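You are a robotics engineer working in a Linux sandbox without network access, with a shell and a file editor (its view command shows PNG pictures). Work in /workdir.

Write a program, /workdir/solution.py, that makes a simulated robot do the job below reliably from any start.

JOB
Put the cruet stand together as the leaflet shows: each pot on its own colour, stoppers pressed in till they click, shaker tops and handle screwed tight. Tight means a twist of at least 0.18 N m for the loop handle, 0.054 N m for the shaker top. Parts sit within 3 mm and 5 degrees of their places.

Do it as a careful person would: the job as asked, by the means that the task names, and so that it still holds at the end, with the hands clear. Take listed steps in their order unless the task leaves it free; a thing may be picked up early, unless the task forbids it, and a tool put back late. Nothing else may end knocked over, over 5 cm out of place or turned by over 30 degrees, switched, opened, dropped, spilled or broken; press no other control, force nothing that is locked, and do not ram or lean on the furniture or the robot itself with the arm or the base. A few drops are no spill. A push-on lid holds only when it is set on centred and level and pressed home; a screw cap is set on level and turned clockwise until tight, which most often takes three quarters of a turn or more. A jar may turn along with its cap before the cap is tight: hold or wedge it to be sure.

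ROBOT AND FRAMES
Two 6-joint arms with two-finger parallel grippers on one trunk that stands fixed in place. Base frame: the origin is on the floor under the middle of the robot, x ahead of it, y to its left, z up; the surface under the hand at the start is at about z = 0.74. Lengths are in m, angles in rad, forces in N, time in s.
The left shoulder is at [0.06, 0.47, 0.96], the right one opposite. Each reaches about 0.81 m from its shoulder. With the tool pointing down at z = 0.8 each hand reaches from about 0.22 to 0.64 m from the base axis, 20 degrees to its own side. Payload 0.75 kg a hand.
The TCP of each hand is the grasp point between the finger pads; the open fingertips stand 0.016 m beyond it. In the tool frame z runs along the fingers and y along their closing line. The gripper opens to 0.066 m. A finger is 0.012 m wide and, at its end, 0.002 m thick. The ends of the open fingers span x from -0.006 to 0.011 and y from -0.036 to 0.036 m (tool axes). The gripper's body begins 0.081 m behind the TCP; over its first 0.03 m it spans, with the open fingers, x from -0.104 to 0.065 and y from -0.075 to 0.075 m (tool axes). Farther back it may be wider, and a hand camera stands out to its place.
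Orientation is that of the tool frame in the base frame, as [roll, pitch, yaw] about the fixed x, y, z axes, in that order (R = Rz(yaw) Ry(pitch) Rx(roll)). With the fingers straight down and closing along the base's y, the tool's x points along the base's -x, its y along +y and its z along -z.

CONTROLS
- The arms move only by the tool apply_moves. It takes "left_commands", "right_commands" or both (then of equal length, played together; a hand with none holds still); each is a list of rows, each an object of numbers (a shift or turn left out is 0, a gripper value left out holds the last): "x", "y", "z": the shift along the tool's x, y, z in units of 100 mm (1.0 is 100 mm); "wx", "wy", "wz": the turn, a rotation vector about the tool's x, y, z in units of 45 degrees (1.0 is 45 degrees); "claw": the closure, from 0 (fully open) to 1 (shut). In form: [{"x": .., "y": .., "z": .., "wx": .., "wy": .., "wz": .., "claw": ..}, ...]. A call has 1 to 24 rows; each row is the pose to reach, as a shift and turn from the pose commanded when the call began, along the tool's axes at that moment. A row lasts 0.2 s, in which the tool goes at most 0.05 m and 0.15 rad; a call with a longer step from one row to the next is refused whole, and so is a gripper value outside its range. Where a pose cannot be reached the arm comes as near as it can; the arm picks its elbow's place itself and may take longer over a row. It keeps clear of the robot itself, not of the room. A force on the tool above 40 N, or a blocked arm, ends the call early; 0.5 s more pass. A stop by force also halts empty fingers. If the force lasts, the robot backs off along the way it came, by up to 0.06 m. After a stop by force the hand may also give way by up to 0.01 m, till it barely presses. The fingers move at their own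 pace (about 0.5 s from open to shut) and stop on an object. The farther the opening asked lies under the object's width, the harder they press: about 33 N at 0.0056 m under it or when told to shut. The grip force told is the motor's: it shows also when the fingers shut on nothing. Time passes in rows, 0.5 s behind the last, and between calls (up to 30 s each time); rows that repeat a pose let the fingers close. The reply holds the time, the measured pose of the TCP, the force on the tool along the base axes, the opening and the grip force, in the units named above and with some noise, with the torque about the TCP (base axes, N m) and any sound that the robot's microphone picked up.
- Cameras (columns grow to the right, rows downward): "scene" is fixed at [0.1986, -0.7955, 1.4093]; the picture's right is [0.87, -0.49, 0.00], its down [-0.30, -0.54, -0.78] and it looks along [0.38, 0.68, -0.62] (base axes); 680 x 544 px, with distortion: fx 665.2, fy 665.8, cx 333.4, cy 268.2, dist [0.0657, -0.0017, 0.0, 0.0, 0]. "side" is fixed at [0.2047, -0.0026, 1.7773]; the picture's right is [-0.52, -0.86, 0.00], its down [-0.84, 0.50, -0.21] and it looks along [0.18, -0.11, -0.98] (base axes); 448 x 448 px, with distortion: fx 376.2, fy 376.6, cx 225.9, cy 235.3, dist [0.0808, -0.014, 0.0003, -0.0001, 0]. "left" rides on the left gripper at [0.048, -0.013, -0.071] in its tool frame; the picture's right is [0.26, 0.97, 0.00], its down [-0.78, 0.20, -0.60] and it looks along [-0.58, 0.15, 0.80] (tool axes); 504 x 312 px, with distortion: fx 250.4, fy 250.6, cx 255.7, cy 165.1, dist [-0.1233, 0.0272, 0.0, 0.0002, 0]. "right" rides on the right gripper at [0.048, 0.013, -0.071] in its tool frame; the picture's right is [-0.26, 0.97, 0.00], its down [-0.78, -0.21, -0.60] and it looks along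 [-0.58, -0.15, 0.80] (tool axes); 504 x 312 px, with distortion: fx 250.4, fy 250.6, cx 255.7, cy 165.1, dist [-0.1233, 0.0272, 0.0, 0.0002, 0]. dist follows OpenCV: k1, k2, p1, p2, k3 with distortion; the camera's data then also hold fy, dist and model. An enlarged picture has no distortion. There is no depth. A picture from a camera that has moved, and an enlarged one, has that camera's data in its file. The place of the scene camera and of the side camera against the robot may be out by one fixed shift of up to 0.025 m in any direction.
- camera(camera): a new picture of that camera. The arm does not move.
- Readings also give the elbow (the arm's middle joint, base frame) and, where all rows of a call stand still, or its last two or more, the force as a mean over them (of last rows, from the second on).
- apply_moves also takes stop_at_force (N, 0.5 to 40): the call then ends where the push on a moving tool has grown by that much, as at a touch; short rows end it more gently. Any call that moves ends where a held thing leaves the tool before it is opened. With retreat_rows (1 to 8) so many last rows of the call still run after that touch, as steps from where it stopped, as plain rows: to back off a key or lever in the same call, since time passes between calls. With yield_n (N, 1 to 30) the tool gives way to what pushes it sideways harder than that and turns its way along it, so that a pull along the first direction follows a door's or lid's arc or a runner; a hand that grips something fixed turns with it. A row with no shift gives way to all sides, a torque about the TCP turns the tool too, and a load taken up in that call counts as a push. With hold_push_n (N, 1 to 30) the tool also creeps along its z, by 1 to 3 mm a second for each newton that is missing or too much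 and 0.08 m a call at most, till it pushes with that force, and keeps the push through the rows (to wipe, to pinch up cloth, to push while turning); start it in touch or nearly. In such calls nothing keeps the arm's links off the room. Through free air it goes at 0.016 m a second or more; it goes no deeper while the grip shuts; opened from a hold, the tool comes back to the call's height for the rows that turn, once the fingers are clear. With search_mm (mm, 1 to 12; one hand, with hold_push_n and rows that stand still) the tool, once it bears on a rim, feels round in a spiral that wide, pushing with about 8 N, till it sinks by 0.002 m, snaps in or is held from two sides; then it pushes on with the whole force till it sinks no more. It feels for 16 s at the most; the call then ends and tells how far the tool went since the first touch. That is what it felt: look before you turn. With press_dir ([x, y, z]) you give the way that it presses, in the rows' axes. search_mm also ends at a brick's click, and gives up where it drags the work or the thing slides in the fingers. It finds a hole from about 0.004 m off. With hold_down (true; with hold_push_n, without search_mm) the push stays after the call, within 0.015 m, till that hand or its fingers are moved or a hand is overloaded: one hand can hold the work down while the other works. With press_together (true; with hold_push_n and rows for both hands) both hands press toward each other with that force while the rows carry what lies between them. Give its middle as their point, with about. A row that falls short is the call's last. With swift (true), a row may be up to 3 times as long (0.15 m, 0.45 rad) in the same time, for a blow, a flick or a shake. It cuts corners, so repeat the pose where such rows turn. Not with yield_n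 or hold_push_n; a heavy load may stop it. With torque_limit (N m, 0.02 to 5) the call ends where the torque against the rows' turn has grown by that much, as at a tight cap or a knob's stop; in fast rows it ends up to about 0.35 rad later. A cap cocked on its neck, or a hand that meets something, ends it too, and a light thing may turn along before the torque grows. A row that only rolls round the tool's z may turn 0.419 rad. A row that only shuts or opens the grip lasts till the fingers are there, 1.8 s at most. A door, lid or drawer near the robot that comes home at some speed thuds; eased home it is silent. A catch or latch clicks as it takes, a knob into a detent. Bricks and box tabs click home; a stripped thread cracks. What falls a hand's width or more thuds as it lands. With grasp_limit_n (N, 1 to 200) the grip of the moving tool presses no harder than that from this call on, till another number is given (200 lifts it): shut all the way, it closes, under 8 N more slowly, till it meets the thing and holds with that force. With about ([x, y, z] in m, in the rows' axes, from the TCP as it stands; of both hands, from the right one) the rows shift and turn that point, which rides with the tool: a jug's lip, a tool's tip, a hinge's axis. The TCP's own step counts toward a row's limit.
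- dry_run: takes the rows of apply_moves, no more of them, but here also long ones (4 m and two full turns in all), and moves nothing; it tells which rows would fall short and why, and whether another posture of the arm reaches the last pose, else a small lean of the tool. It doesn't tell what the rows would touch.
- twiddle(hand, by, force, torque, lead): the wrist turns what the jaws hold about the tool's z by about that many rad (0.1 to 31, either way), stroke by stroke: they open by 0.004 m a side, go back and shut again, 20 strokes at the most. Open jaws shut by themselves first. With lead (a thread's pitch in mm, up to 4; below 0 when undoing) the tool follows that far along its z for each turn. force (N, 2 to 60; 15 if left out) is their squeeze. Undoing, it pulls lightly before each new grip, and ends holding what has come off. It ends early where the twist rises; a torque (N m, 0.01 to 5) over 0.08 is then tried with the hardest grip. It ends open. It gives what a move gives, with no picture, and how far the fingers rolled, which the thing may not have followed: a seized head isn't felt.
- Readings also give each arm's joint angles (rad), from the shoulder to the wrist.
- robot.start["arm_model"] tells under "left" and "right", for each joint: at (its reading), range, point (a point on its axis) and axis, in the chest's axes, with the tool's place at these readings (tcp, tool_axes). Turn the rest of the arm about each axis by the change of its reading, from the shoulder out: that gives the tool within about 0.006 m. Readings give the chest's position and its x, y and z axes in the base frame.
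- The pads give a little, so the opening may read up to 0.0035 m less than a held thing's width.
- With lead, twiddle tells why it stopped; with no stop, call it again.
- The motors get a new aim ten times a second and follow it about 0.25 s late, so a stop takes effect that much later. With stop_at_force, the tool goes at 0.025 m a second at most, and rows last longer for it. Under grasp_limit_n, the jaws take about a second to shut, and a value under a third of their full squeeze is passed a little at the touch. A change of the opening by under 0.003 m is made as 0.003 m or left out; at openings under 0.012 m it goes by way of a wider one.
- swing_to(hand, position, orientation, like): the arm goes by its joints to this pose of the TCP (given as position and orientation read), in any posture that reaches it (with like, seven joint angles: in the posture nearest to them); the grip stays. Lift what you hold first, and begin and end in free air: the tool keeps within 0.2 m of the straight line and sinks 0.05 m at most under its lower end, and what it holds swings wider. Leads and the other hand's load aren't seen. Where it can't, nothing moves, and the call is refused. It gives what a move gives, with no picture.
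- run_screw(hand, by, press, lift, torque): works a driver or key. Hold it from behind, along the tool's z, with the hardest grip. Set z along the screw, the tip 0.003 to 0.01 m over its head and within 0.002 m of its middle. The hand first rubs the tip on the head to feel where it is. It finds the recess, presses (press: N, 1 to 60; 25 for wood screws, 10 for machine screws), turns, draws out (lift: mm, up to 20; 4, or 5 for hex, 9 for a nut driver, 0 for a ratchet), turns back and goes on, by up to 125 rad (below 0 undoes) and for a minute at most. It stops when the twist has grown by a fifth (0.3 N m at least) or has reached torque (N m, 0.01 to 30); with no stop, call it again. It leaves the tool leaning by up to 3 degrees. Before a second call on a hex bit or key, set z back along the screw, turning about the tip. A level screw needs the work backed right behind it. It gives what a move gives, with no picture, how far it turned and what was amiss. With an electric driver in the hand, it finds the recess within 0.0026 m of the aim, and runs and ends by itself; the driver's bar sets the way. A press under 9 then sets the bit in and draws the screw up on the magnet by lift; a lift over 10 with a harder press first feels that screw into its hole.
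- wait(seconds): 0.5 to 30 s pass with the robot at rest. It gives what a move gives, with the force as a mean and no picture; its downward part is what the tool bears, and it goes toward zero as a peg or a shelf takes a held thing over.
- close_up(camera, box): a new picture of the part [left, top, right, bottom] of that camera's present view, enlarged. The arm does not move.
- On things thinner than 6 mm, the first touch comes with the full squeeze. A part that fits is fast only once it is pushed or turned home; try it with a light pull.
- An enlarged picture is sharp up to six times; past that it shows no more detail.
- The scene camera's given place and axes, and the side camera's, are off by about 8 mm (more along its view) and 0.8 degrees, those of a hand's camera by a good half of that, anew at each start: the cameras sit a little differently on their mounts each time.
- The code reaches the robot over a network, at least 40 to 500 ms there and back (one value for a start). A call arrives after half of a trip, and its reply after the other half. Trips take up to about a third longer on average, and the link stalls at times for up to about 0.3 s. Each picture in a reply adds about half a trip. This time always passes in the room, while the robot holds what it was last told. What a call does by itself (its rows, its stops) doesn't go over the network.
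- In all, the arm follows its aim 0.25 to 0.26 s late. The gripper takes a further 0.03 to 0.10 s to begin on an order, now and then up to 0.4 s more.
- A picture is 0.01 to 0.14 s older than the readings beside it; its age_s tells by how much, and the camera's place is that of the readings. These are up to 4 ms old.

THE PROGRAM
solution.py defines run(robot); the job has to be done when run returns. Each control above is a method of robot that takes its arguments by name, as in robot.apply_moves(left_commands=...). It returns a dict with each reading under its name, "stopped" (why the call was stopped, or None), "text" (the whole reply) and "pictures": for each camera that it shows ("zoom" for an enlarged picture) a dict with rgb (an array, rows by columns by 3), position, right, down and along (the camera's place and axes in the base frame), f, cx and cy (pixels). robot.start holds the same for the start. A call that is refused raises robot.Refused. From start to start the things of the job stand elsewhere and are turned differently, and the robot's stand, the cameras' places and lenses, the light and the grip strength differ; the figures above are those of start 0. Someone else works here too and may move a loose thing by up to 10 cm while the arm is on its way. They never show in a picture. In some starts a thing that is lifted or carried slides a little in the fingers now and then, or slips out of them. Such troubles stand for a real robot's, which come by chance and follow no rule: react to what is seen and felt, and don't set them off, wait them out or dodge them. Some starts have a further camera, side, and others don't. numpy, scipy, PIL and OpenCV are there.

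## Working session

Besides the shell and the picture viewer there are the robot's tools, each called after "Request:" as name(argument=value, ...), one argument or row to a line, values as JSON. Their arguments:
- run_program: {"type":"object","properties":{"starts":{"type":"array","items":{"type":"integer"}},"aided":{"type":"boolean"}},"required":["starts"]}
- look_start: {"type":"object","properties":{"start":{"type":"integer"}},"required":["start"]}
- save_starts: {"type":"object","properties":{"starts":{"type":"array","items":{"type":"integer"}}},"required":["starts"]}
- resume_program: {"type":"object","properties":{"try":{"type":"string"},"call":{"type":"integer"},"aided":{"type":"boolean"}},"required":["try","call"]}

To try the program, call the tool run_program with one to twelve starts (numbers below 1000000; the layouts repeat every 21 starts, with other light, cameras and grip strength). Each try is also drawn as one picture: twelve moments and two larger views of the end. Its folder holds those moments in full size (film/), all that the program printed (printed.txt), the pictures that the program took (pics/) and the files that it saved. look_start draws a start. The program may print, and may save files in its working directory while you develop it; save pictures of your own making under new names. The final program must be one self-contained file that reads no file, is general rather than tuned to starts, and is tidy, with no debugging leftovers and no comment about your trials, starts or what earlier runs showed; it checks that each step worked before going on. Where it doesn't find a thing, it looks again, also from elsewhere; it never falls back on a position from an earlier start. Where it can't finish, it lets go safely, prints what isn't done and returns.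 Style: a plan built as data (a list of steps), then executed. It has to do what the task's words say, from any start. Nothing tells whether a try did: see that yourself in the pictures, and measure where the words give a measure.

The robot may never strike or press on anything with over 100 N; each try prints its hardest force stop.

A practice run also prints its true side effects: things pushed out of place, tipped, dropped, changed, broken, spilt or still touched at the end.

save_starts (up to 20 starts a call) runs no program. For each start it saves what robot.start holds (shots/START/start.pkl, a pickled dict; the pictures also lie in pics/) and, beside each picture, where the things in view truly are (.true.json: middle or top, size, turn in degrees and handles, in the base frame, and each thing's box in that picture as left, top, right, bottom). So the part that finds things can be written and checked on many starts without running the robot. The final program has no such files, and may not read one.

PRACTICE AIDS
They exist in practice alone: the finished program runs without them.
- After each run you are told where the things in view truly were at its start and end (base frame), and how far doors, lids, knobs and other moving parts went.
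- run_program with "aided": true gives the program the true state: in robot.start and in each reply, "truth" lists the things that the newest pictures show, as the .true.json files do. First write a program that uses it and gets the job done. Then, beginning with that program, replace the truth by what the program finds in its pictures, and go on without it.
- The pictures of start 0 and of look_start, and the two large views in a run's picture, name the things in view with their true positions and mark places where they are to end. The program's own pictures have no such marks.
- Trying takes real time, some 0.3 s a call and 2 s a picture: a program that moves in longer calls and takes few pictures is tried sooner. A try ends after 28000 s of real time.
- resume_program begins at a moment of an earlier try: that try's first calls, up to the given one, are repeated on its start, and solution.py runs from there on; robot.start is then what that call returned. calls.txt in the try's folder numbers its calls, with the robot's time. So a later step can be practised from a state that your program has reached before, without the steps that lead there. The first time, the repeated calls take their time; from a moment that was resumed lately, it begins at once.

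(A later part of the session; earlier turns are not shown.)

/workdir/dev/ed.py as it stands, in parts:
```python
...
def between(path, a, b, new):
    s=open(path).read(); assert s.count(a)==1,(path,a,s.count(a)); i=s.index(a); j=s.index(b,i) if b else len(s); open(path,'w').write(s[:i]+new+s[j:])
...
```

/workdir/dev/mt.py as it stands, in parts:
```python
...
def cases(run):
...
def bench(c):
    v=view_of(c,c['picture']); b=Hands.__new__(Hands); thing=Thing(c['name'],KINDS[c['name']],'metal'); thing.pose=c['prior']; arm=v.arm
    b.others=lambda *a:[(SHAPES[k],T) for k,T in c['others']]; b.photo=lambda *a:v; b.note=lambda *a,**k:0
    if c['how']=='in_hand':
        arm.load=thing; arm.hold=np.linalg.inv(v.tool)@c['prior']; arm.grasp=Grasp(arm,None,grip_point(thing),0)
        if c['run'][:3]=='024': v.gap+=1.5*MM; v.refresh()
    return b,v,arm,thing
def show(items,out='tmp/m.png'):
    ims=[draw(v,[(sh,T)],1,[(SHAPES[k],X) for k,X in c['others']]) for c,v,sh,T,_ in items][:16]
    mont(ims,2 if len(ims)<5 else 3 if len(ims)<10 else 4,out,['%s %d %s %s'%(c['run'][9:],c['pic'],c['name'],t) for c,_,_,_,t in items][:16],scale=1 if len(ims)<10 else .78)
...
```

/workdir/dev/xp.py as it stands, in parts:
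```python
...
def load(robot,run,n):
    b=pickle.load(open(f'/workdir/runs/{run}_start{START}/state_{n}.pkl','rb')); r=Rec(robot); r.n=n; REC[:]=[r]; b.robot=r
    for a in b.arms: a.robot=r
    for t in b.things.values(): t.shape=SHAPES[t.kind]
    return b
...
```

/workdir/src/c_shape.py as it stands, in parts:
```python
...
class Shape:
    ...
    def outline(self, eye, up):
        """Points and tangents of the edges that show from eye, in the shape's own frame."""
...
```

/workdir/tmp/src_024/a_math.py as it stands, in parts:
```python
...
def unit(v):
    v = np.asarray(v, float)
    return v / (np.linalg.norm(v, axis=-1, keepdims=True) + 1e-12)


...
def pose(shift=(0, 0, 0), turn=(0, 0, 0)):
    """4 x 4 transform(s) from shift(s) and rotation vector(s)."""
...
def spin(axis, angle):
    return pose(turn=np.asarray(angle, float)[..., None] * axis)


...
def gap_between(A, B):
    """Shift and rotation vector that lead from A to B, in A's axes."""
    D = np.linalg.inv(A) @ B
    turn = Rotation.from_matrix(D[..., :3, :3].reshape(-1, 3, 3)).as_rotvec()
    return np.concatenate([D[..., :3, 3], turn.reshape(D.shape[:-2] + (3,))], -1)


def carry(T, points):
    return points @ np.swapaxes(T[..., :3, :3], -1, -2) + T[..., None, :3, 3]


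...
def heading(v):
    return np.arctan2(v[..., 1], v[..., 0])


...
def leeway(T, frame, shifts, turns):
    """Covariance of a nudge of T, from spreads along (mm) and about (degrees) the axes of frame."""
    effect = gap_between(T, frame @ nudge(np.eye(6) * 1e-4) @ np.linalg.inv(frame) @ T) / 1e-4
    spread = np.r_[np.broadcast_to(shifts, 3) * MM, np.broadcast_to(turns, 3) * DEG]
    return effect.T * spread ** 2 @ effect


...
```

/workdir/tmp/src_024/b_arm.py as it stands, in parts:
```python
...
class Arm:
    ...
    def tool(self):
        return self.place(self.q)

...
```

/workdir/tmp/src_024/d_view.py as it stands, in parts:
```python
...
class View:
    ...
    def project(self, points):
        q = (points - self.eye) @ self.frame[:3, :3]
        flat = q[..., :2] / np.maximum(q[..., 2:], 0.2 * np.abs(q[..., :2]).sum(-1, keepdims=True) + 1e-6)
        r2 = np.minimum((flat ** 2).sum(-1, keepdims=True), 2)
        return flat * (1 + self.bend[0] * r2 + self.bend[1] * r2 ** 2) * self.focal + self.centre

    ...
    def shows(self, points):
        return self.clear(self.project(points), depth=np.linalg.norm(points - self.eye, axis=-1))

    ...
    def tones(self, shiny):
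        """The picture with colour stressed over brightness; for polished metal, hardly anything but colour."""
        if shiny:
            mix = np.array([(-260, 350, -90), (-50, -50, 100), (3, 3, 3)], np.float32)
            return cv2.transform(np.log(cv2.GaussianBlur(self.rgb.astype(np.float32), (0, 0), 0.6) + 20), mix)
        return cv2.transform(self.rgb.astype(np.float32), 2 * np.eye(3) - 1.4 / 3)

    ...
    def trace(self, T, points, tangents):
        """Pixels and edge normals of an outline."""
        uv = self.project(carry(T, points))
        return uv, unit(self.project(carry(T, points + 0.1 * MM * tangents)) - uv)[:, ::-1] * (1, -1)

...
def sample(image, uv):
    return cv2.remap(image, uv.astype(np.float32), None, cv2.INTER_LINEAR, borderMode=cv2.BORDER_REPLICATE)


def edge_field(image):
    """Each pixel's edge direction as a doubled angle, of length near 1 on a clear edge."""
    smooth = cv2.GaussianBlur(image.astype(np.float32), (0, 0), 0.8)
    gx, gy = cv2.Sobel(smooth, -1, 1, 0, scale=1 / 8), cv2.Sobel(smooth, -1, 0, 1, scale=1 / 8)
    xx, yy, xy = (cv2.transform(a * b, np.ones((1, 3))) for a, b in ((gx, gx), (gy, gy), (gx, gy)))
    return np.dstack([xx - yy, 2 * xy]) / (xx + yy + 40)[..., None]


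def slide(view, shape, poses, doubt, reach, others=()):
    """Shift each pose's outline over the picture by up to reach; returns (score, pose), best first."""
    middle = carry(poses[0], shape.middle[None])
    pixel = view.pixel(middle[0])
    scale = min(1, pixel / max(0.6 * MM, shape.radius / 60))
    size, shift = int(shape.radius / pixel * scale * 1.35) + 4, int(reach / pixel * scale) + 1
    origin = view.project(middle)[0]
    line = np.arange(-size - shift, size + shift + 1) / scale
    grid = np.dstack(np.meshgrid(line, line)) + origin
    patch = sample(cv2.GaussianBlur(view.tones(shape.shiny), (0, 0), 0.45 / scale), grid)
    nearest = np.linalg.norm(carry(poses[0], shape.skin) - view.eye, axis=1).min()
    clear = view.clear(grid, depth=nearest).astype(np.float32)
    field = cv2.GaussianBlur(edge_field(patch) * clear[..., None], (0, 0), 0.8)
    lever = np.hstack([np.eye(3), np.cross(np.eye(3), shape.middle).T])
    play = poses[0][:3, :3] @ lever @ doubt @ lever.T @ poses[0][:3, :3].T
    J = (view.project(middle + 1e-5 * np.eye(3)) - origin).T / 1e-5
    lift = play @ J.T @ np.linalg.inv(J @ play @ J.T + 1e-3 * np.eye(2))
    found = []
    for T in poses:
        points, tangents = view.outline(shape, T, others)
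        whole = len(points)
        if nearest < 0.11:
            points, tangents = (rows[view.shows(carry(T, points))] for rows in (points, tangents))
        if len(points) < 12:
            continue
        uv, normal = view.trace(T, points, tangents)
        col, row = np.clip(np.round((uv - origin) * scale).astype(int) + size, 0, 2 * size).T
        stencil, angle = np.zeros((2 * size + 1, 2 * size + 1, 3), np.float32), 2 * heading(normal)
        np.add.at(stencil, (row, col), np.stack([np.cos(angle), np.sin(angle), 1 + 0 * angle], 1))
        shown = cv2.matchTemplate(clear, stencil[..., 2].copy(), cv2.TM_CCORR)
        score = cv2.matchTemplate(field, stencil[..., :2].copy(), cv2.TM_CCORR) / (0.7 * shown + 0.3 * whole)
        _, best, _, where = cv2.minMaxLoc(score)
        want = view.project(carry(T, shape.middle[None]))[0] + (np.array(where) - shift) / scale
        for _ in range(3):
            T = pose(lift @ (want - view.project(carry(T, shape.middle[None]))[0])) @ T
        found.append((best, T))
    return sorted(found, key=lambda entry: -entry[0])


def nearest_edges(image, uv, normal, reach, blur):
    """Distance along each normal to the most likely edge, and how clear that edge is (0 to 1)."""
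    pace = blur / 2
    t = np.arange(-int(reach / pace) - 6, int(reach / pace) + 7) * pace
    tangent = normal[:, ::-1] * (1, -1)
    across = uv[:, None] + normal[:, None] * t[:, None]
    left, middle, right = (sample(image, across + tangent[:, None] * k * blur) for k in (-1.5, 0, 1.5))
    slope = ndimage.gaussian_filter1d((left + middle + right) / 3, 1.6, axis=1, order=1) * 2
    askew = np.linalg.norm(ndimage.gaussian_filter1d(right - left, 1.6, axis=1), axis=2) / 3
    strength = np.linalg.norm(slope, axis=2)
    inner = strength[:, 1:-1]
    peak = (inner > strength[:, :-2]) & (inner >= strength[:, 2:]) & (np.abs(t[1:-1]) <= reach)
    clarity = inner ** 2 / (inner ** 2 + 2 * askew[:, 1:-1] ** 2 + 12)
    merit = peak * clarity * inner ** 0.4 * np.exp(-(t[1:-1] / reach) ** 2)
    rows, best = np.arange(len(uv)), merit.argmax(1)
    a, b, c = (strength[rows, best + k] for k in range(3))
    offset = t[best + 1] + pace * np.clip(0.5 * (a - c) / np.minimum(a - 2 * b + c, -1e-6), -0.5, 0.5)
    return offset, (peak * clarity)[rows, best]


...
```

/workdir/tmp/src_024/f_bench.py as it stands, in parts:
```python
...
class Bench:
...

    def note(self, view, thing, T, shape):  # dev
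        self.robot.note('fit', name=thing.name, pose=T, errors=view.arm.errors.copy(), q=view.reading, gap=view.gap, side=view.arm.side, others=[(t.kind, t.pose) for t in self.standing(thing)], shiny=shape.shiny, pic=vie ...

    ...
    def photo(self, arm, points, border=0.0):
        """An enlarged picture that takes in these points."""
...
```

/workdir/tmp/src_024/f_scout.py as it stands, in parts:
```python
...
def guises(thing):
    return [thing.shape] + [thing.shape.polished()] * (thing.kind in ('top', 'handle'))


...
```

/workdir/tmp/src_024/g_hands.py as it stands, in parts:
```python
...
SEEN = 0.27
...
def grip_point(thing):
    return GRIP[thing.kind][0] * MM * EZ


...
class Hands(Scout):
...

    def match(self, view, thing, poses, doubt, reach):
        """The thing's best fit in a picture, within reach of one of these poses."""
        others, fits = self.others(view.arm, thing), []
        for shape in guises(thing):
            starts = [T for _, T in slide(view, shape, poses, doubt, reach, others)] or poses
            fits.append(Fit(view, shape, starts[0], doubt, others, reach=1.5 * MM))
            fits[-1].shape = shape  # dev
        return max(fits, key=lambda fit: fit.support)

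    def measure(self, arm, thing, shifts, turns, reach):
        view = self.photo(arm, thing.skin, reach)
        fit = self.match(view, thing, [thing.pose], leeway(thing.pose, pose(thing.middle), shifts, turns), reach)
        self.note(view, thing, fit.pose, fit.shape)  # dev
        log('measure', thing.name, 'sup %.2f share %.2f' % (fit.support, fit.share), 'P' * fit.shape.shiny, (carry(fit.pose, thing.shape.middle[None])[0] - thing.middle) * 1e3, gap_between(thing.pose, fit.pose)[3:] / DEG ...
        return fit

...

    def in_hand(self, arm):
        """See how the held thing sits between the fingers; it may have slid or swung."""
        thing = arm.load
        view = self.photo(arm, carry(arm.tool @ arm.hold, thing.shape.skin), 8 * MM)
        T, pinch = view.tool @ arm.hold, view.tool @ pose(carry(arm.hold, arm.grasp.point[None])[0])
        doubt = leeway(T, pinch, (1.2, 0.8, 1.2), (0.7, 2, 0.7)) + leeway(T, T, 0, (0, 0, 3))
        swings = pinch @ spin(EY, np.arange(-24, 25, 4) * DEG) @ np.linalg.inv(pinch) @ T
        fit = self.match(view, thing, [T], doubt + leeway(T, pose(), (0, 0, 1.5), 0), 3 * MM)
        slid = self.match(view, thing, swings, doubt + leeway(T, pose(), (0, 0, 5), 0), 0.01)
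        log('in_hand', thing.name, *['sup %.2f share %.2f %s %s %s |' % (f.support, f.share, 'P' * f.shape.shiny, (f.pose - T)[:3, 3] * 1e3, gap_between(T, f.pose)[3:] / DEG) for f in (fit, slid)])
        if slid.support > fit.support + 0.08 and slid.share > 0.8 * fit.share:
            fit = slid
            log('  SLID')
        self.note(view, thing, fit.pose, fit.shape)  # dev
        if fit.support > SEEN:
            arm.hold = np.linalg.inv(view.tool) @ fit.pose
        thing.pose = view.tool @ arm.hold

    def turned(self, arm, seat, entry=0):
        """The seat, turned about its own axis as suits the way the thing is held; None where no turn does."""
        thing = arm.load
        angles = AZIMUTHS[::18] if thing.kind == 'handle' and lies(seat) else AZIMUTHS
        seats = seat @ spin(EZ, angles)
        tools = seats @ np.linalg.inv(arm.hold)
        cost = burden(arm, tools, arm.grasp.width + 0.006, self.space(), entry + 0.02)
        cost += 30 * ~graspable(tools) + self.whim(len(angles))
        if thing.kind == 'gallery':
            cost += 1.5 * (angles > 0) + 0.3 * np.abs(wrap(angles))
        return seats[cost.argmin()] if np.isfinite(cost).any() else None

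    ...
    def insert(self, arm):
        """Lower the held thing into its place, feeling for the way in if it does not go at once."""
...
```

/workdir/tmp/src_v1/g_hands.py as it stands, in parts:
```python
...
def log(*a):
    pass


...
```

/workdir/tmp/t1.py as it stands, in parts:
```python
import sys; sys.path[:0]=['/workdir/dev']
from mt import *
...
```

View /workdir/tmp/m.png

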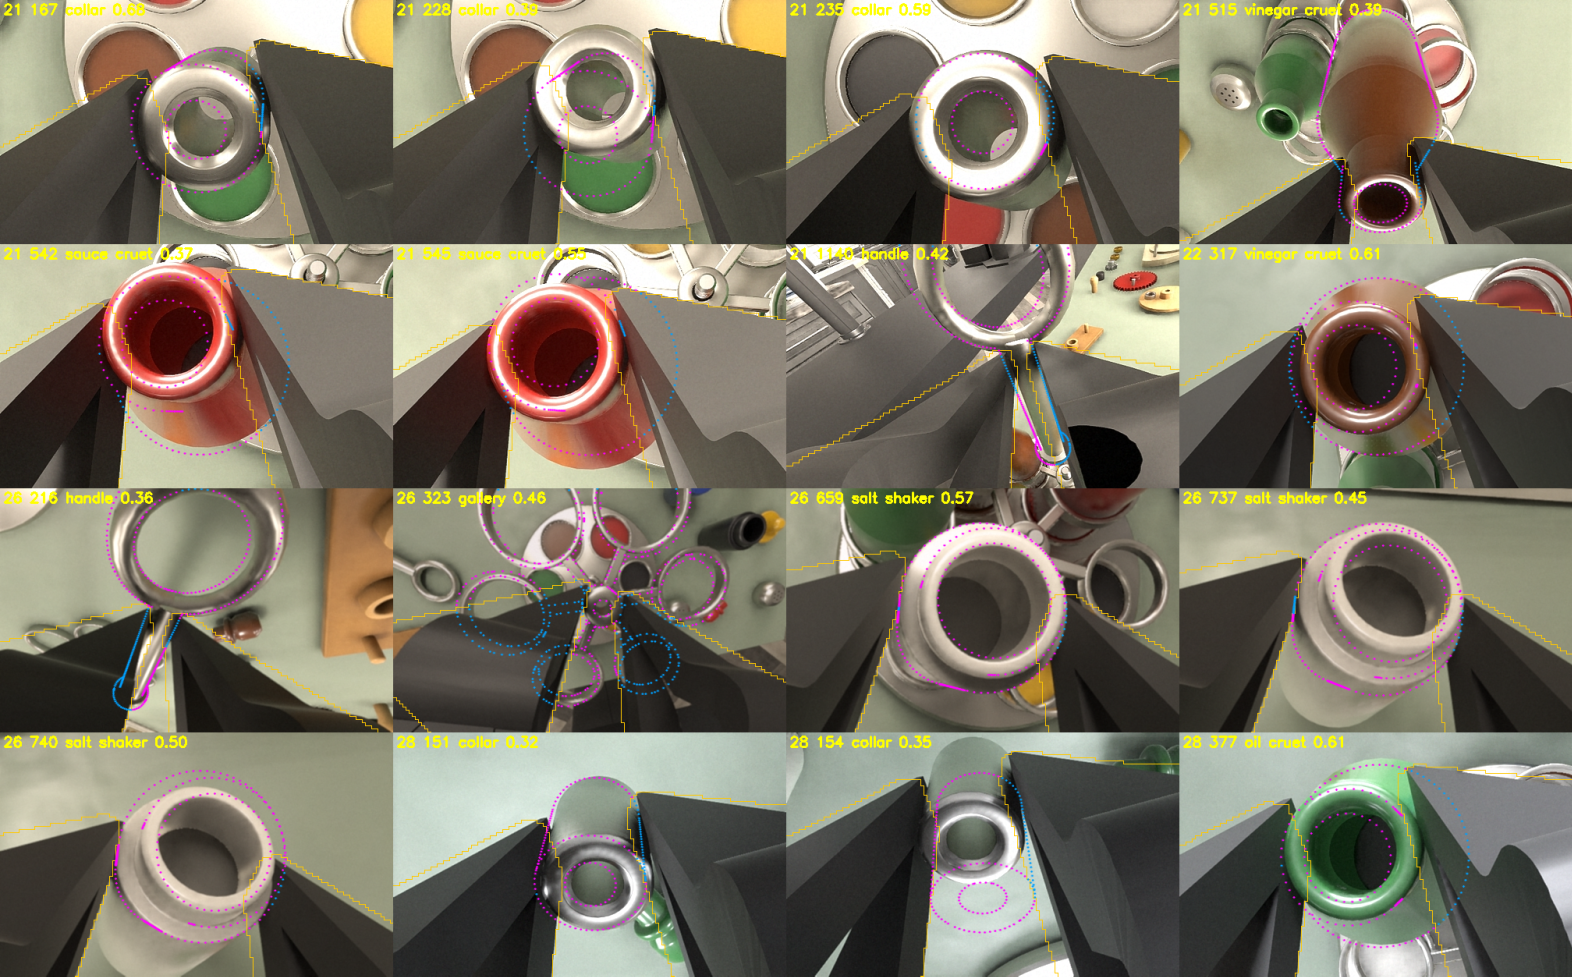

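```bash
cd /workdir && cat > tmp/e1.py <<'EOF'
import sys; sys.path.insert(0,'/workdir/dev'); from ed import *
between(D,"def slide(view","def nearest_edges",'''def slide(view, shape, poses, doubt, reach, others=()):
    """Shift each pose's outline over the picture by up to reach; returns (score, pose), best first."""
    nearest, traces = np.linalg.norm(carry(poses[0], shape.skin) - view.eye, axis=1).min(), []
    for T in poses:
        points, tangents = view.outline(shape, T, others)
        use = view.shows(carry(T, points)) if nearest < 0.11 else np.ones(len(points), bool)
        if use.sum() >= 12:
            traces.append((T, points[use].mean(0), len(points), *view.trace(T, points[use], tangents[use])))
    if not traces:
        return []
    pixel = view.pixel(carry(traces[0][0], traces[0][1][None])[0])
    scale = min(1, pixel / max(0.5 * MM, min(shape.radius, nearest / 2) / 60))
    shift, every = int(reach / pixel * scale) + 1, np.vstack([trace[3] for trace in traces])
    low, high = np.clip([every.min(0), every.max(0)], -0.3 * view.size, 1.3 * view.size)
    size = ((high - low) * scale).astype(int) + 2
    grid = np.dstack(np.meshgrid(*(np.arange(-shift, n + shift) / scale for n in size))) + low
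    patch = sample(cv2.GaussianBlur(view.tones(shape.shiny), (0, 0), 0.45 / scale), grid)
    clear = view.clear(grid, depth=nearest).astype(np.float32)
    field = cv2.GaussianBlur(edge_field(patch) * clear[..., None], (0, 0), 0.8)
    found = []
    for T, anchor, whole, uv, normal in traces:
        col, row = np.clip(np.round((uv - low) * scale).astype(int), 0, size - 1).T
        stencil, angle = np.zeros((*size[::-1], 3), np.float32), 2 * heading(normal)
        np.add.at(stencil, (row, col), np.stack([np.cos(angle), np.sin(angle), 1 + 0 * angle], 1))
        shown = cv2.matchTemplate(clear, stencil[..., 2].copy(), cv2.TM_CCORR)
        score = cv2.matchTemplate(field, stencil[..., :2].copy(), cv2.TM_CCORR) / (0.7 * shown + 0.3 * whole)
        _, best, _, where = cv2.minMaxLoc(score)
        point, lever = carry(T, anchor[None]), T[:3, :3] @ np.hstack([np.eye(3), np.cross(np.eye(3), anchor).T])
        J = (view.project(point + 1e-5 * np.eye(3)) - view.project(point)).T / 1e-5
        play = lever @ doubt @ lever.T
        lift = play @ J.T @ np.linalg.inv(J @ play @ J.T + 1e-3 * np.eye(2))
        want = view.project(point)[0] + (np.array(where) - shift) / scale
        for _ in range(3):
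            T = pose(lift @ (want - view.project(carry(T, anchor[None]))[0])) @ T
        found.append((best, T))
    return sorted(found, key=lambda entry: -entry[0])


''')
between(G,"    def match(self","    def measure(self",'''    def match(self, view, thing, poses, doubt, reach):
        """The thing's best fit in a picture, within reach of one of these poses; the first one is the likeliest."""
        others, fits = self.others(view.arm, thing), []
        for shape in guises(thing):
            for T in [poses[0]] + [T for _, T in slide(view, shape, poses, doubt, reach, others)[:4]]:
                rough = Fit(view, shape, T, doubt, others, reach=2.5 * MM)
                fits.append(Fit(view, shape, rough.pose, doubt, others, T, MM))
                fits[-1].shape = shape  # dev
        fullest = max(fit.share for fit in fits) + 0.01
        return max(fits, key=lambda fit: fit.support * (fit.share / fullest) ** 0.5)

''')
between(G,"    def in_hand(self","    def turned(self",'''    def in_hand(self, arm):
        """See how the held thing sits between the fingers; it may have slid or swung."""
        thing = arm.load
        view = self.photo(arm, carry(arm.tool @ arm.hold, thing.shape.skin), 8 * MM)
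        T, pinch = view.tool @ arm.hold, view.tool @ pose(carry(arm.hold, arm.grasp.point[None])[0])
        doubt = leeway(T, pinch, (1.5, 1.2, 1.5), (0.8, 2, 0.8)) + leeway(T, T, 0, (0, 0, 3))
        fit = self.match(view, thing, [T], doubt, 4 * MM)
        log('in_hand', thing.name, 'sup %.2f share %.2f' % (fit.support, fit.share), (fit.pose - T)[:3, 3] * 1e3, gap_between(T, fit.pose)[3:] / DEG)
        if fit.support < 0.72:
            swings = pinch @ spin(EY, np.arange(-32, 33, 4) * DEG) @ np.linalg.inv(pinch) @ T
            shifts = pose(np.array([0, 4, 8, 12])[:, None, None] * MM * unit(pinch[:3, 3] - view.eye))
            slid = self.match(view, thing, [T, *(shifts @ swings).reshape(-1, 4, 4)], doubt, 0.014)
            log('    slid', 'sup %.2f share %.2f' % (slid.support, slid.share), (slid.pose - T)[:3, 3] * 1e3, gap_between(T, slid.pose)[3:] / DEG)
            if slid.support > fit.support + 0.06:
                fit = slid
        self.note(view, thing, fit.pose, fit.shape, prior=T, how='in_hand', sup=fit.support, share=fit.share)  # dev
        if fit.support > SEEN:
            arm.hold = np.linalg.inv(view.tool) @ fit.pose
        thing.pose = view.tool @ arm.hold

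''')
sub(F,"def note(self, view, thing, T, shape):","def note(self, view, thing, T, shape, **more):")
sub(F,"told=view.arm.told_mount)","told=view.arm.told_mount, **more)")
EOF
python3 tmp/e1.py
cat > tmp/t2.py <<'EOF'
import sys,time; sys.path[:0]=['/workdir/dev']
from mt import *
C=pickle.load(open('tmp/cases.pkl','rb'))
items=[]; L=[]; LOG[:]=[lambda *a:L.append(' '.join(map(str,a)))]
for c in C:
    if c['how']=='in_hand':
        b,v,arm,t=bench(c); got={}; b.note=lambda v,t,T,sh,**k:got.update(k,T=T,sh=sh); L.clear(); t0=time.time(); b.in_hand(arm)
        d=gap_between(v.tool@pose(carry(np.linalg.inv(v.tool)@c['prior'],grip_point(t)[None])[0]),pose(carry(got['T'],grip_point(t)[None])[0]))[:3]*1e3
        if got['sup']<.72 or c['sup']<.62 or '-a' in sys.argv: print(c['run'][9:],c['pic'],'old %.2f'%c['sup'],'%.1fs'%(time.time()-t0),*L,'=> %.2f'%got['sup'],d)
        if c['sup']<.62 or c['pic'] in(167,): items.append((c,v,got['sh'],got['T'],'%.2f'%got['sup']))
show(items)
EOF
OMP_NUM_THREADS=1 python3 tmp/t2.py
```

```text
21 117 old 0.70 0.9s in_hand second top sup 0.66 share 0.90 [-1.72  0.72  0.91] [-0.33 -0.69  0.03]     slid sup 0.66 share 0.90 [-1.72  0.72  0.91] [-0.33 -0.69  0.03] => 0.66 [ 1.18  1.42 -0.71]
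21 228 old 0.39 0.4s in_hand collar sup 0.37 share 0.86 [-0.54  1.44 -0.44] [-0.01  0.24 -0.17]     slid sup 0.69 share 0.81 [ 1.19  1.53 -8.04] [ 5.17 -6.59  0.19] => 0.69 [1.28 1.16 9.31]
21 235 old 0.59 0.4s in_hand collar sup 0.60 share 0.90 [-2.78  3.7  -0.43] [ 2.69 -3.21  0.58]     slid sup 0.63 share 0.89 [ -1.89   4.32 -12.39] [-0.11 -1.94 -0.45] => 0.60 [-1.98 -3.05 -0.53]
21 298 old 0.62 0.4s in_hand collar sup 0.69 share 0.68 [0.11 4.21 2.12] [-0.5   0.26  0.4 ]     slid sup 0.59 share 0.89 [-2.04  2.   -4.77] [-1.29  1.8   0.68] => 0.69 [ 3.5   3.03 -0.35]
21 301 old 0.72 0.4s in_hand collar sup 0.64 share 0.70 [-0.48  0.92 -1.25] [ 0.79 -1.82 -0.36]     slid sup 0.69 share 0.84 [ 2.22  2.29 -6.88] [ 5.31 -5.08 -0.12] => 0.64 [0.16 1.23 1.41]
21 429 old 0.65 1.0s in_hand gallery sup 0.68 share 0.52 [-0.39 -0.5   1.  ] [ 0.49  0.16 -0.37]     slid sup 0.68 share 0.52 [-0.39 -0.5   1.  ] [ 0.49  0.16 -0.37] => 0.68 [ 0.56  0.56 -0.83]
21 454 old 0.67 1.1s in_hand gallery sup 0.68 share 0.54 [ 1.39 -0.94  0.09] [ 0.04 -0.26  0.17]     slid sup 0.68 share 0.54 [ 1.39 -0.94  0.09] [ 0.04 -0.26  0.17] => 0.68 [-0.2   1.71 -0.22]
21 515 old 0.39 0.6s in_hand vinegar cruet sup 0.71 share 0.86 [-0.92  1.55  0.89] [ 0.18 -0.32  0.47]     slid sup 0.71 share 0.86 [-0.92  1.55  0.89] [ 0.18 -0.32  0.47] => 0.71 [ 0.9   1.51 -1.07]
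21 542 old 0.37 0.1s in_hand sauce cruet sup 0.83 share 0.69 [ 1.32 -1.84  1.75] [ 0.   -0.1  -0.04] => 0.83 [ 2.32  1.52 -0.36]
21 545 old 0.55 0.1s in_hand sauce cruet sup 0.84 share 0.68 [-5.34  1.62  1.99] [ 0.79  1.84 -0.02] => 0.84 [-0.44 -0.11 -2.8 ]
21 894 old 0.70 1.1s in_hand second top sup 0.66 share 0.90 [-0.21 -1.59  1.31] [0.13 0.02 0.39]     slid sup 0.66 share 0.90 [-0.21 -1.59  1.31] [0.13 0.02 0.39] => 0.66 [ 0.15  1.59 -1.31]
21 1140 old 0.42 0.1s in_hand handle sup 0.79 share 0.55 [ 0.74  1.63 -2.97] [ 0.15 -0.23  1.52] => 0.79 [-2.76  1.63  1.32]
22 117 old 0.74 0.5s in_hand oil cruet sup 0.72 share 0.84 [-1.09  0.33  0.87] [-0.29 -0.4  -0.11]     slid sup 0.72 share 0.84 [-1.09  0.33  0.87] [-0.29 -0.4  -0.11] => 0.72 [ 1.13  1.61 -0.87]
22 225 old 0.64 1.1s in_hand gallery sup 0.63 share 0.58 [0.37 1.11 0.15] [-0.09 -0.66  0.19]     slid sup 0.63 share 0.58 [0.37 1.11 0.15] [-0.09 -0.66  0.19] => 0.63 [-0.75 -0.74 -0.81]
22 317 old 0.61 0.1s in_hand vinegar cruet sup 0.76 share 0.72 [-0.41 -2.18  0.64] [-0.18 -0.19 -0.  ] => 0.76 [-0.3   1.62 -0.92]
26 193 old 0.76 0.9s in_hand first top sup 0.70 share 0.90 [-1.34  0.68  2.12] [-0.41 -0.22  0.45]     slid sup 0.70 share 0.90 [-1.34  0.68  2.12] [-0.41 -0.22  0.45] => 0.70 [ 0.3   1.52 -2.12]
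26 216 old 0.36 1.5s in_hand handle sup 0.60 share 0.63 [-2.24  1.58  1.44] [-0.79 -0.07 -0.32]     slid sup 0.58 share 0.64 [  0.95   1.54 -11.98] [ 0.3  -6.44 -2.52] => 0.60 [-0.17  1.59 -1.6 ]
26 323 old 0.46 1.0s in_hand gallery sup 0.53 share 0.54 [ 0.44 -0.77 -0.32] [-0.09 -0.38  2.1 ]     slid sup 0.53 share 0.54 [ 0.44 -0.77 -0.32] [-0.09 -0.38  2.1 ] => 0.53 [0.49 0.58 0.52]
26 392 old 0.79 0.5s in_hand vinegar cruet sup 0.71 share 0.72 [ 0.68 -0.74  2.41] [0.4  0.27 0.01]     slid sup 0.72 share 0.72 [ 0.69 -0.79  2.44] [ 0.39  0.3  -0.03] => 0.71 [ 1.04  1.44 -2.18]
26 470 old 0.72 0.4s in_hand oil stopper sup 0.68 share 0.81 [ 1.39  0.98 -0.01] [-0.31 -1.13 -0.03]     slid sup 0.68 share 0.81 [ 1.39  0.98 -0.01] [-0.31 -1.13 -0.03] => 0.68 [-0.26  1.25  0.74]
26 659 old 0.57 0.6s in_hand salt shaker sup 0.59 share 0.92 [0.3  0.53 0.49] [ 0.05 -0.97  0.03]     slid sup 0.66 share 0.96 [ 3.84 -1.04 -0.35] [-2.09 -3.94  0.21] => 0.66 [-0.13  0.21  0.54]
26 737 old 0.45 0.5s in_hand salt shaker sup 0.35 share 0.96 [ 2.39 -1.85 -0.04] [-1.14 -0.27 -0.01]     slid sup 0.53 share 0.97 [ 9.52 -1.81 -3.33] [-2.11 -6.88  0.3 ] => 0.53 [0.55 0.45 5.24]
26 740 old 0.50 0.5s in_hand salt shaker sup 0.51 share 0.97 [ 2.61 -0.65  0.92] [-0.75 -2.86 -0.25]     slid sup 0.78 share 0.81 [-18.2    8.53  -0.68] [ 9.01 19.51 -0.18] => 0.78 [-4.52 -0.36  1.63]
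28 151 old 0.32 0.0s in_hand collar sup 0.79 share 0.76 [-1.19  0.31  0.93] [-0.47 -0.38  0.02] => 0.79 [ 0.35  1.38 -0.94]
28 154 old 0.35 0.4s in_hand collar sup 0.30 share 0.85 [ 3.37 -0.54  2.43] [ 1.05 -0.84 -0.13]     slid sup 0.64 share 0.76 [ -2.41  -1.2  -10.09] [ 4.89 -7.23  0.33] => 0.64 [ 7.32 -0.44  9.17]
28 210 old 0.72 0.5s in_hand collar sup 0.43 share 0.75 [ 0.79  2.22 -1.25] [ 1.62  1.17 -0.24]     slid sup 0.65 share 0.79 [0.37 2.72 0.01] [10.14  6.17 -0.02] => 0.65 [ 1.43 -0.47 -0.25]
28 273 old 0.64 0.5s in_hand collar sup 0.55 share 0.77 [ 1.83 -1.5   2.29] [-2.21 -1.4   0.18]     slid sup 0.59 share 0.80 [ 0.89 -4.43  2.15] [-9.78 -5.18 -0.  ] => 0.55 [-0.54 -1.8  -2.28]
28 325 old 0.64 1.1s in_hand gallery sup 0.65 share 0.56 [ 1.01 -0.64  0.35] [ 0.13  0.11 -0.16]     slid sup 0.65 share 0.56 [ 1.01 -0.64  0.35] [ 0.13  0.11 -0.16] => 0.65 [ 0.95 -0.79  0.33]
28 377 old 0.61 0.0s in_hand oil cruet sup 0.79 share 0.74 [ 0.99 -0.9   1.53] [ 0.09 -0.06  0.01] => 0.79 [ 1.41  1.24 -0.94]
28 494 old 0.68 0.5s in_hand sauce cruet sup 0.72 share 0.59 [ 1.66 -0.3   2.68] [ 0.12 -0.43 -0.47]     slid sup 0.72 share 0.59 [ 1.66 -0.3   2.68] [ 0.12 -0.43 -0.46] => 0.72 [ 1.43  1.38 -2.45]
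28 879 old 0.72 1.1s in_hand first top sup 0.69 share 0.93 [ 0.78 -1.27  2.22] [ 0.27 -0.67 -0.  ]     slid sup 0.69 share 0.93 [ 0.77 -1.27  2.22] [ 0.27 -0.66 -0.  ] => 0.69 [ 1.7   1.25 -1.58]
```

View /workdir/tmp/m.png

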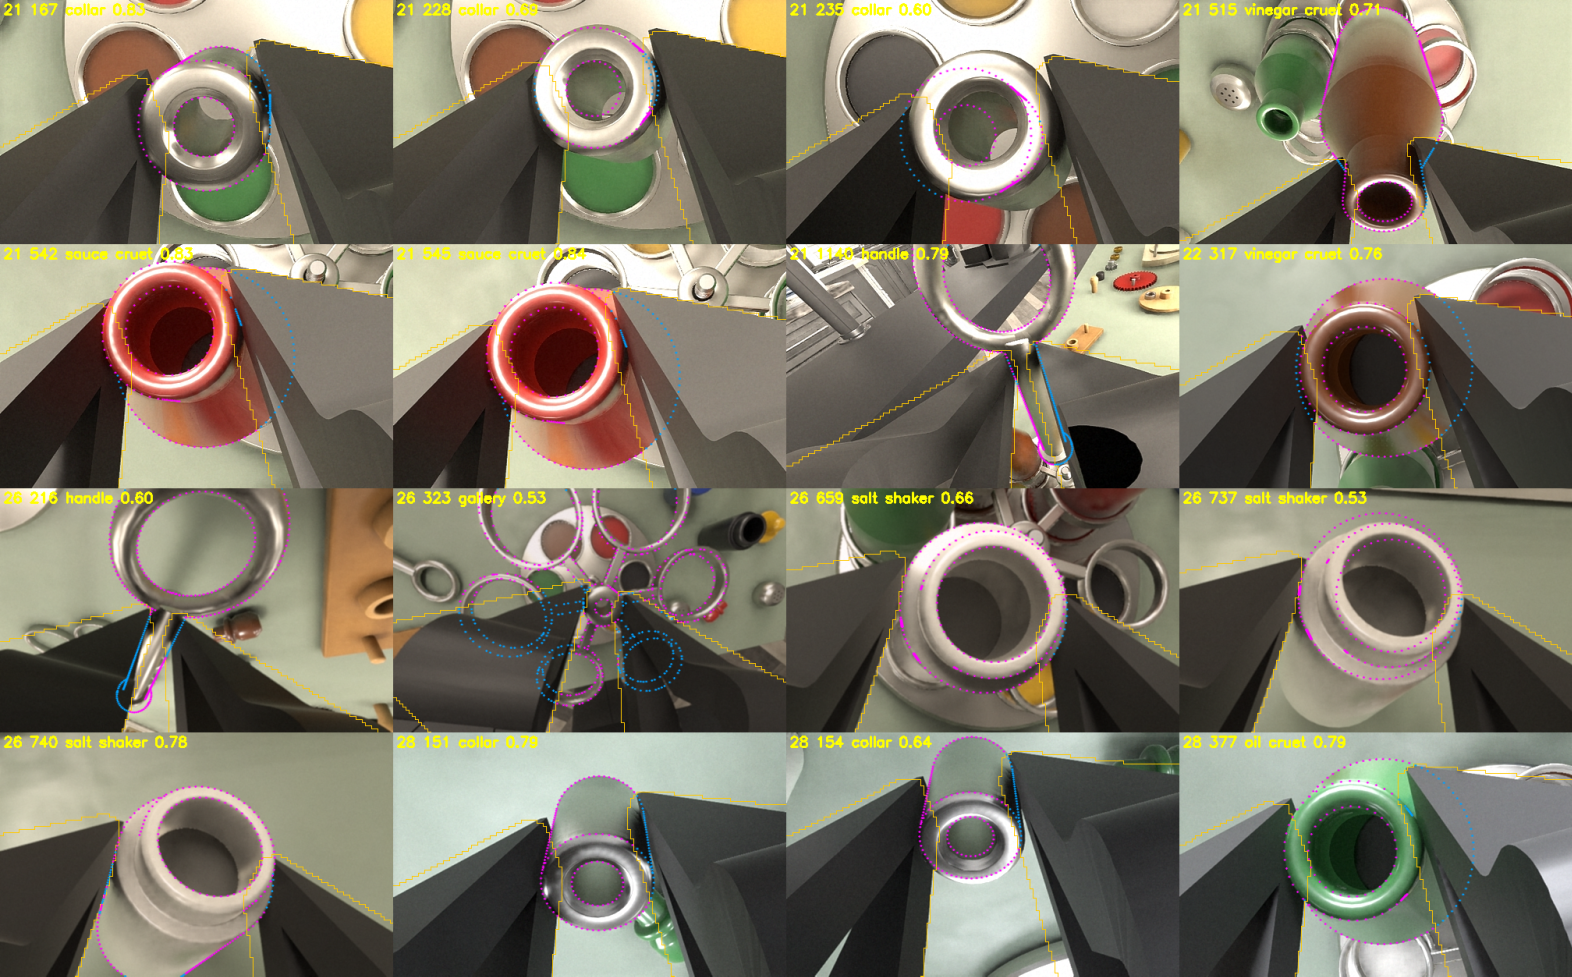

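```bash
cd /workdir && cat > tmp/t3.py <<'EOF'
import sys,time; sys.path[:0]=['/workdir/dev']
from mt import *
C=pickle.load(open('tmp/cases.pkl','rb'))
last=None
for c in C:
    if c['how']=='in_hand' and last['how']=='measure' and last['name']==c['name']:
        b,v,arm,t=bench(c); got={}; b.note=lambda v,t,T,sh,**k:got.update(k,T=T,sh=sh); b.in_hand(arm)
        P=np.linalg.inv(v.tool)@c['prior']; F=np.linalg.inv(v.tool)@got['T']; g=grip_point(t)[None]
        print(c['run'][9:],c['pic'],c['side'][0],'%-16s'%c['name'],'%.2f'%got['sup'],'d',(carry(F,g)-carry(P,g))[0]*1e3,'at',carry(F,g)[0]*1e3,'axis y %.1f'%(F[1,2]/DEG),'tilt %.0f'%(np.arctan2(F[0,2],-F[2,2])/DEG),'tool y z %.2f'%v.tool[2,1],'gap %.1f'%(c['gap']*1e3))
    last=c
EOF
OMP_NUM_THREADS=1 python3 tmp/t3.py
```

```text
21 117 r second top       0.66 d [ 1.18  1.42 -0.71] at [0.98 1.42 9.11] axis y -0.2 tilt 10 tool y z -0.00 gap 34.3
21 167 r collar           0.83 d [ 0.6   1.47 -0.7 ] at [2.25 1.46 6.99] axis y -0.0 tilt 20 tool y z 0.00 gap 18.9
21 364 r collar           0.76 d [ 1.26  1.48 -0.56] at [3.04 1.48 8.42] axis y 0.1 tilt -10 tool y z -0.00 gap 18.8
21 429 l gallery          0.68 d [ 0.56  0.56 -0.83] at [0.72 0.56 8.13] axis y -0.1 tilt 30 tool y z 0.00 gap 21.0
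21 454 r gallery          0.68 d [-0.2   1.71 -0.22] at [0.79 1.71 7.78] axis y 0.2 tilt 30 tool y z -0.00 gap 21.6
21 484 r oil cruet        0.80 d [ 0.9   1.53 -0.64] at [2.1  1.52 7.52] axis y 1.2 tilt -10 tool y z 0.00 gap 20.9
21 515 r vinegar cruet    0.71 d [ 0.9   1.51 -1.07] at [1.99 1.51 6.81] axis y -0.1 tilt -9 tool y z -0.00 gap 20.9
21 542 r sauce cruet      0.83 d [ 2.32  1.52 -0.36] at [3.01 1.52 7.31] axis y 0.0 tilt 40 tool y z -0.01 gap 21.1
21 576 l oil stopper      0.83 d [-0.21  1.09  0.17] at [ 0.79  1.09 13.98] axis y 0.4 tilt 70 tool y z -0.00 gap 18.3
21 617 l vinegar stopper  0.82 d [0.3  1.06 1.24] at [1.41 1.06 9.73] axis y 0.8 tilt 80 tool y z 0.01 gap 18.2
21 663 l sauce stopper    0.87 d [0.32 0.99 0.14] at [1.37 0.98 8.32] axis y -0.5 tilt 70 tool y z 0.00 gap 18.5
21 702 r salt shaker      0.86 d [ 0.28  1.49 -0.61] at [0.89 1.49 9.22] axis y 0.2 tilt -10 tool y z -0.00 gap 35.1
21 730 r pepper shaker    0.86 d [ 1.17  1.43 -0.7 ] at [ 1.99  1.43 10.37] axis y -0.8 tilt 40 tool y z -0.00 gap 35.1
21 756 r first top        0.74 d [-0.18  1.51 -1.09] at [-0.35  1.51  7.57] axis y -0.1 tilt 10 tool y z -0.00 gap 34.3
21 894 r second top       0.66 d [ 0.15  1.59 -1.31] at [0.41 1.59 6.9 ] axis y -0.0 tilt 10 tool y z -0.00 gap 34.9
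21 1053 r crock            0.88 d [ 0.25  1.53 -0.66] at [1.6  1.53 5.46] axis y 1.0 tilt 0 tool y z 0.00 gap 34.9
21 1081 r liner            0.86 d [-1.08  1.51 -0.73] at [1.23 1.51 8.26] axis y 0.3 tilt -10 tool y z -0.00 gap 34.9
21 1111 r lid              0.82 d [ 1.31  1.41 -0.8 ] at [2.63 1.42 7.41] axis y 0.1 tilt -9 tool y z -0.00 gap 12.5
21 1140 r handle           0.79 d [-2.76  1.63  1.32] at [-0.59  1.64 11.77] axis y 0.2 tilt 80 tool y z -0.01 gap 11.6
22 117 r oil cruet        0.72 d [ 1.13  1.61 -0.87] at [2.06 1.6  7.01] axis y 0.4 tilt 0 tool y z -0.01 gap 20.4
22 139 r crock            0.88 d [ 1.08  1.61 -0.51] at [1.99 1.61 7.81] axis y 0.6 tilt 0 tool y z 0.00 gap 34.2
22 189 r collar           0.77 d [-0.22  1.53 -1.74] at [0.95 1.53 6.87] axis y -0.0 tilt 40 tool y z -0.00 gap 18.3
22 225 l gallery          0.63 d [-0.75 -0.74 -0.81] at [ 0.12 -0.74 11.25] axis y 0.0 tilt 39 tool y z -0.01 gap 21.3
22 288 r oil cruet        0.77 d [ 1.03  1.58 -0.52] at [2.71 1.57 7.81] axis y -0.0 tilt -10 tool y z 0.00 gap 20.7
22 317 r vinegar cruet    0.76 d [-0.3   1.62 -0.92] at [0.99 1.61 7.76] axis y -0.3 tilt 30 tool y z -0.01 gap 21.3
22 347 r sauce cruet      0.79 d [-0.43  1.68  1.61] at [0.48 1.68 7.76] axis y 0.5 tilt -10 tool y z 0.00 gap 20.4
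26 193 r first top        0.70 d [ 0.3   1.52 -2.12] at [0.85 1.52 6.5 ] axis y 0.4 tilt -0 tool y z -0.00 gap 34.5
26 216 l handle           0.60 d [-0.17  1.59 -1.6 ] at [ 1.67  1.6  12.18] axis y -0.8 tilt 70 tool y z -0.00 gap 11.8
26 293 l collar           0.84 d [ 0.16  1.04 -1.11] at [1.17 1.03 7.72] axis y -0.0 tilt 30 tool y z 0.00 gap 18.6
26 323 l gallery          0.53 d [0.49 0.58 0.52] at [1.21 0.58 9.39] axis y 0.2 tilt 20 tool y z 0.00 gap 20.7
26 353 r oil cruet        0.74 d [-0.14  1.42 -2.79] at [0.6  1.43 5.98] axis y 0.2 tilt 41 tool y z 0.01 gap 20.4
26 392 r vinegar cruet    0.71 d [ 1.04  1.44 -2.18] at [0.11 1.44 5.97] axis y 0.4 tilt 31 tool y z 0.01 gap 20.6
26 433 r sauce cruet      0.79 d [-0.51  1.52 -3.16] at [0.4  1.52 5.15] axis y 0.8 tilt 41 tool y z 0.01 gap 20.6
26 470 l oil stopper      0.68 d [-0.26  1.25  0.74] at [0.48 1.25 9.8 ] axis y 0.3 tilt -69 tool y z -0.00 gap 18.1
26 507 l vinegar stopper  0.76 d [-1.73  1.15  1.12] at [0.48 1.15 9.66] axis y 0.1 tilt 78 tool y z -0.00 gap 18.1
26 544 r sauce stopper    0.79 d [-0.17  1.38 -0.87] at [0.83 1.37 6.83] axis y 1.0 tilt 70 tool y z 0.00 gap 18.4
26 590 l salt shaker      0.74 d [-0.06  1.08 -0.78] at [ 2.44  1.08 11.83] axis y 0.2 tilt 40 tool y z 0.00 gap 35.2
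28 151 r collar           0.79 d [ 0.35  1.38 -0.94] at [1.54 1.39 5.78] axis y 0.6 tilt -0 tool y z -0.01 gap 18.9
28 207 r collar           0.73 d [ 0.17  1.37 -1.14] at [1.22 1.37 6.63] axis y 0.1 tilt -10 tool y z -0.00 gap 18.6
28 325 l gallery          0.65 d [ 0.95 -0.79  0.33] at [ 2.62 -0.79  8.62] axis y -0.2 tilt 40 tool y z 0.00 gap 21.4
28 377 r oil cruet        0.79 d [ 1.41  1.24 -0.94] at [-0.32  1.24  7.27] axis y 0.1 tilt 30 tool y z 0.00 gap 21.0
28 463 r vinegar cruet    0.78 d [-0.46  1.31 -1.08] at [2.05 1.32 8.19] axis y 0.2 tilt -9 tool y z -0.02 gap 21.3
28 494 r sauce cruet      0.72 d [ 1.43  1.38 -2.45] at [0.99 1.38 6.07] axis y -0.2 tilt 50 tool y z 0.01 gap 21.0
28 680 l oil stopper      0.80 d [ 0.32 -0.78 -0.27] at [ 1.66 -0.78 12.41] axis y -0.1 tilt 59 tool y z 0.01 gap 18.2
28 738 r vinegar stopper  0.75 d [ 0.43  1.15 -0.41] at [3.66 1.15 8.51] axis y -0.1 tilt 70 tool y z 0.02 gap 18.1
28 780 l sauce stopper    0.80 d [ 2.74 -0.62  1.82] at [ 1.04 -0.62  7.62] axis y 0.5 tilt -85 tool y z -0.00 gap 18.7
28 822 r salt shaker      0.81 d [ 0.62  1.35 -0.92] at [1.64 1.35 5.98] axis y 0.1 tilt -0 tool y z -0.01 gap 35.0
28 852 r pepper shaker    0.75 d [ 0.2   1.32 -0.76] at [0.56 1.32 9.31] axis y 0.2 tilt 0 tool y z -0.00 gap 34.7
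28 879 r first top        0.69 d [ 1.7   1.25 -1.58] at [0.96 1.24 7.08] axis y -0.1 tilt 30 tool y z -0.00 gap 34.2
```

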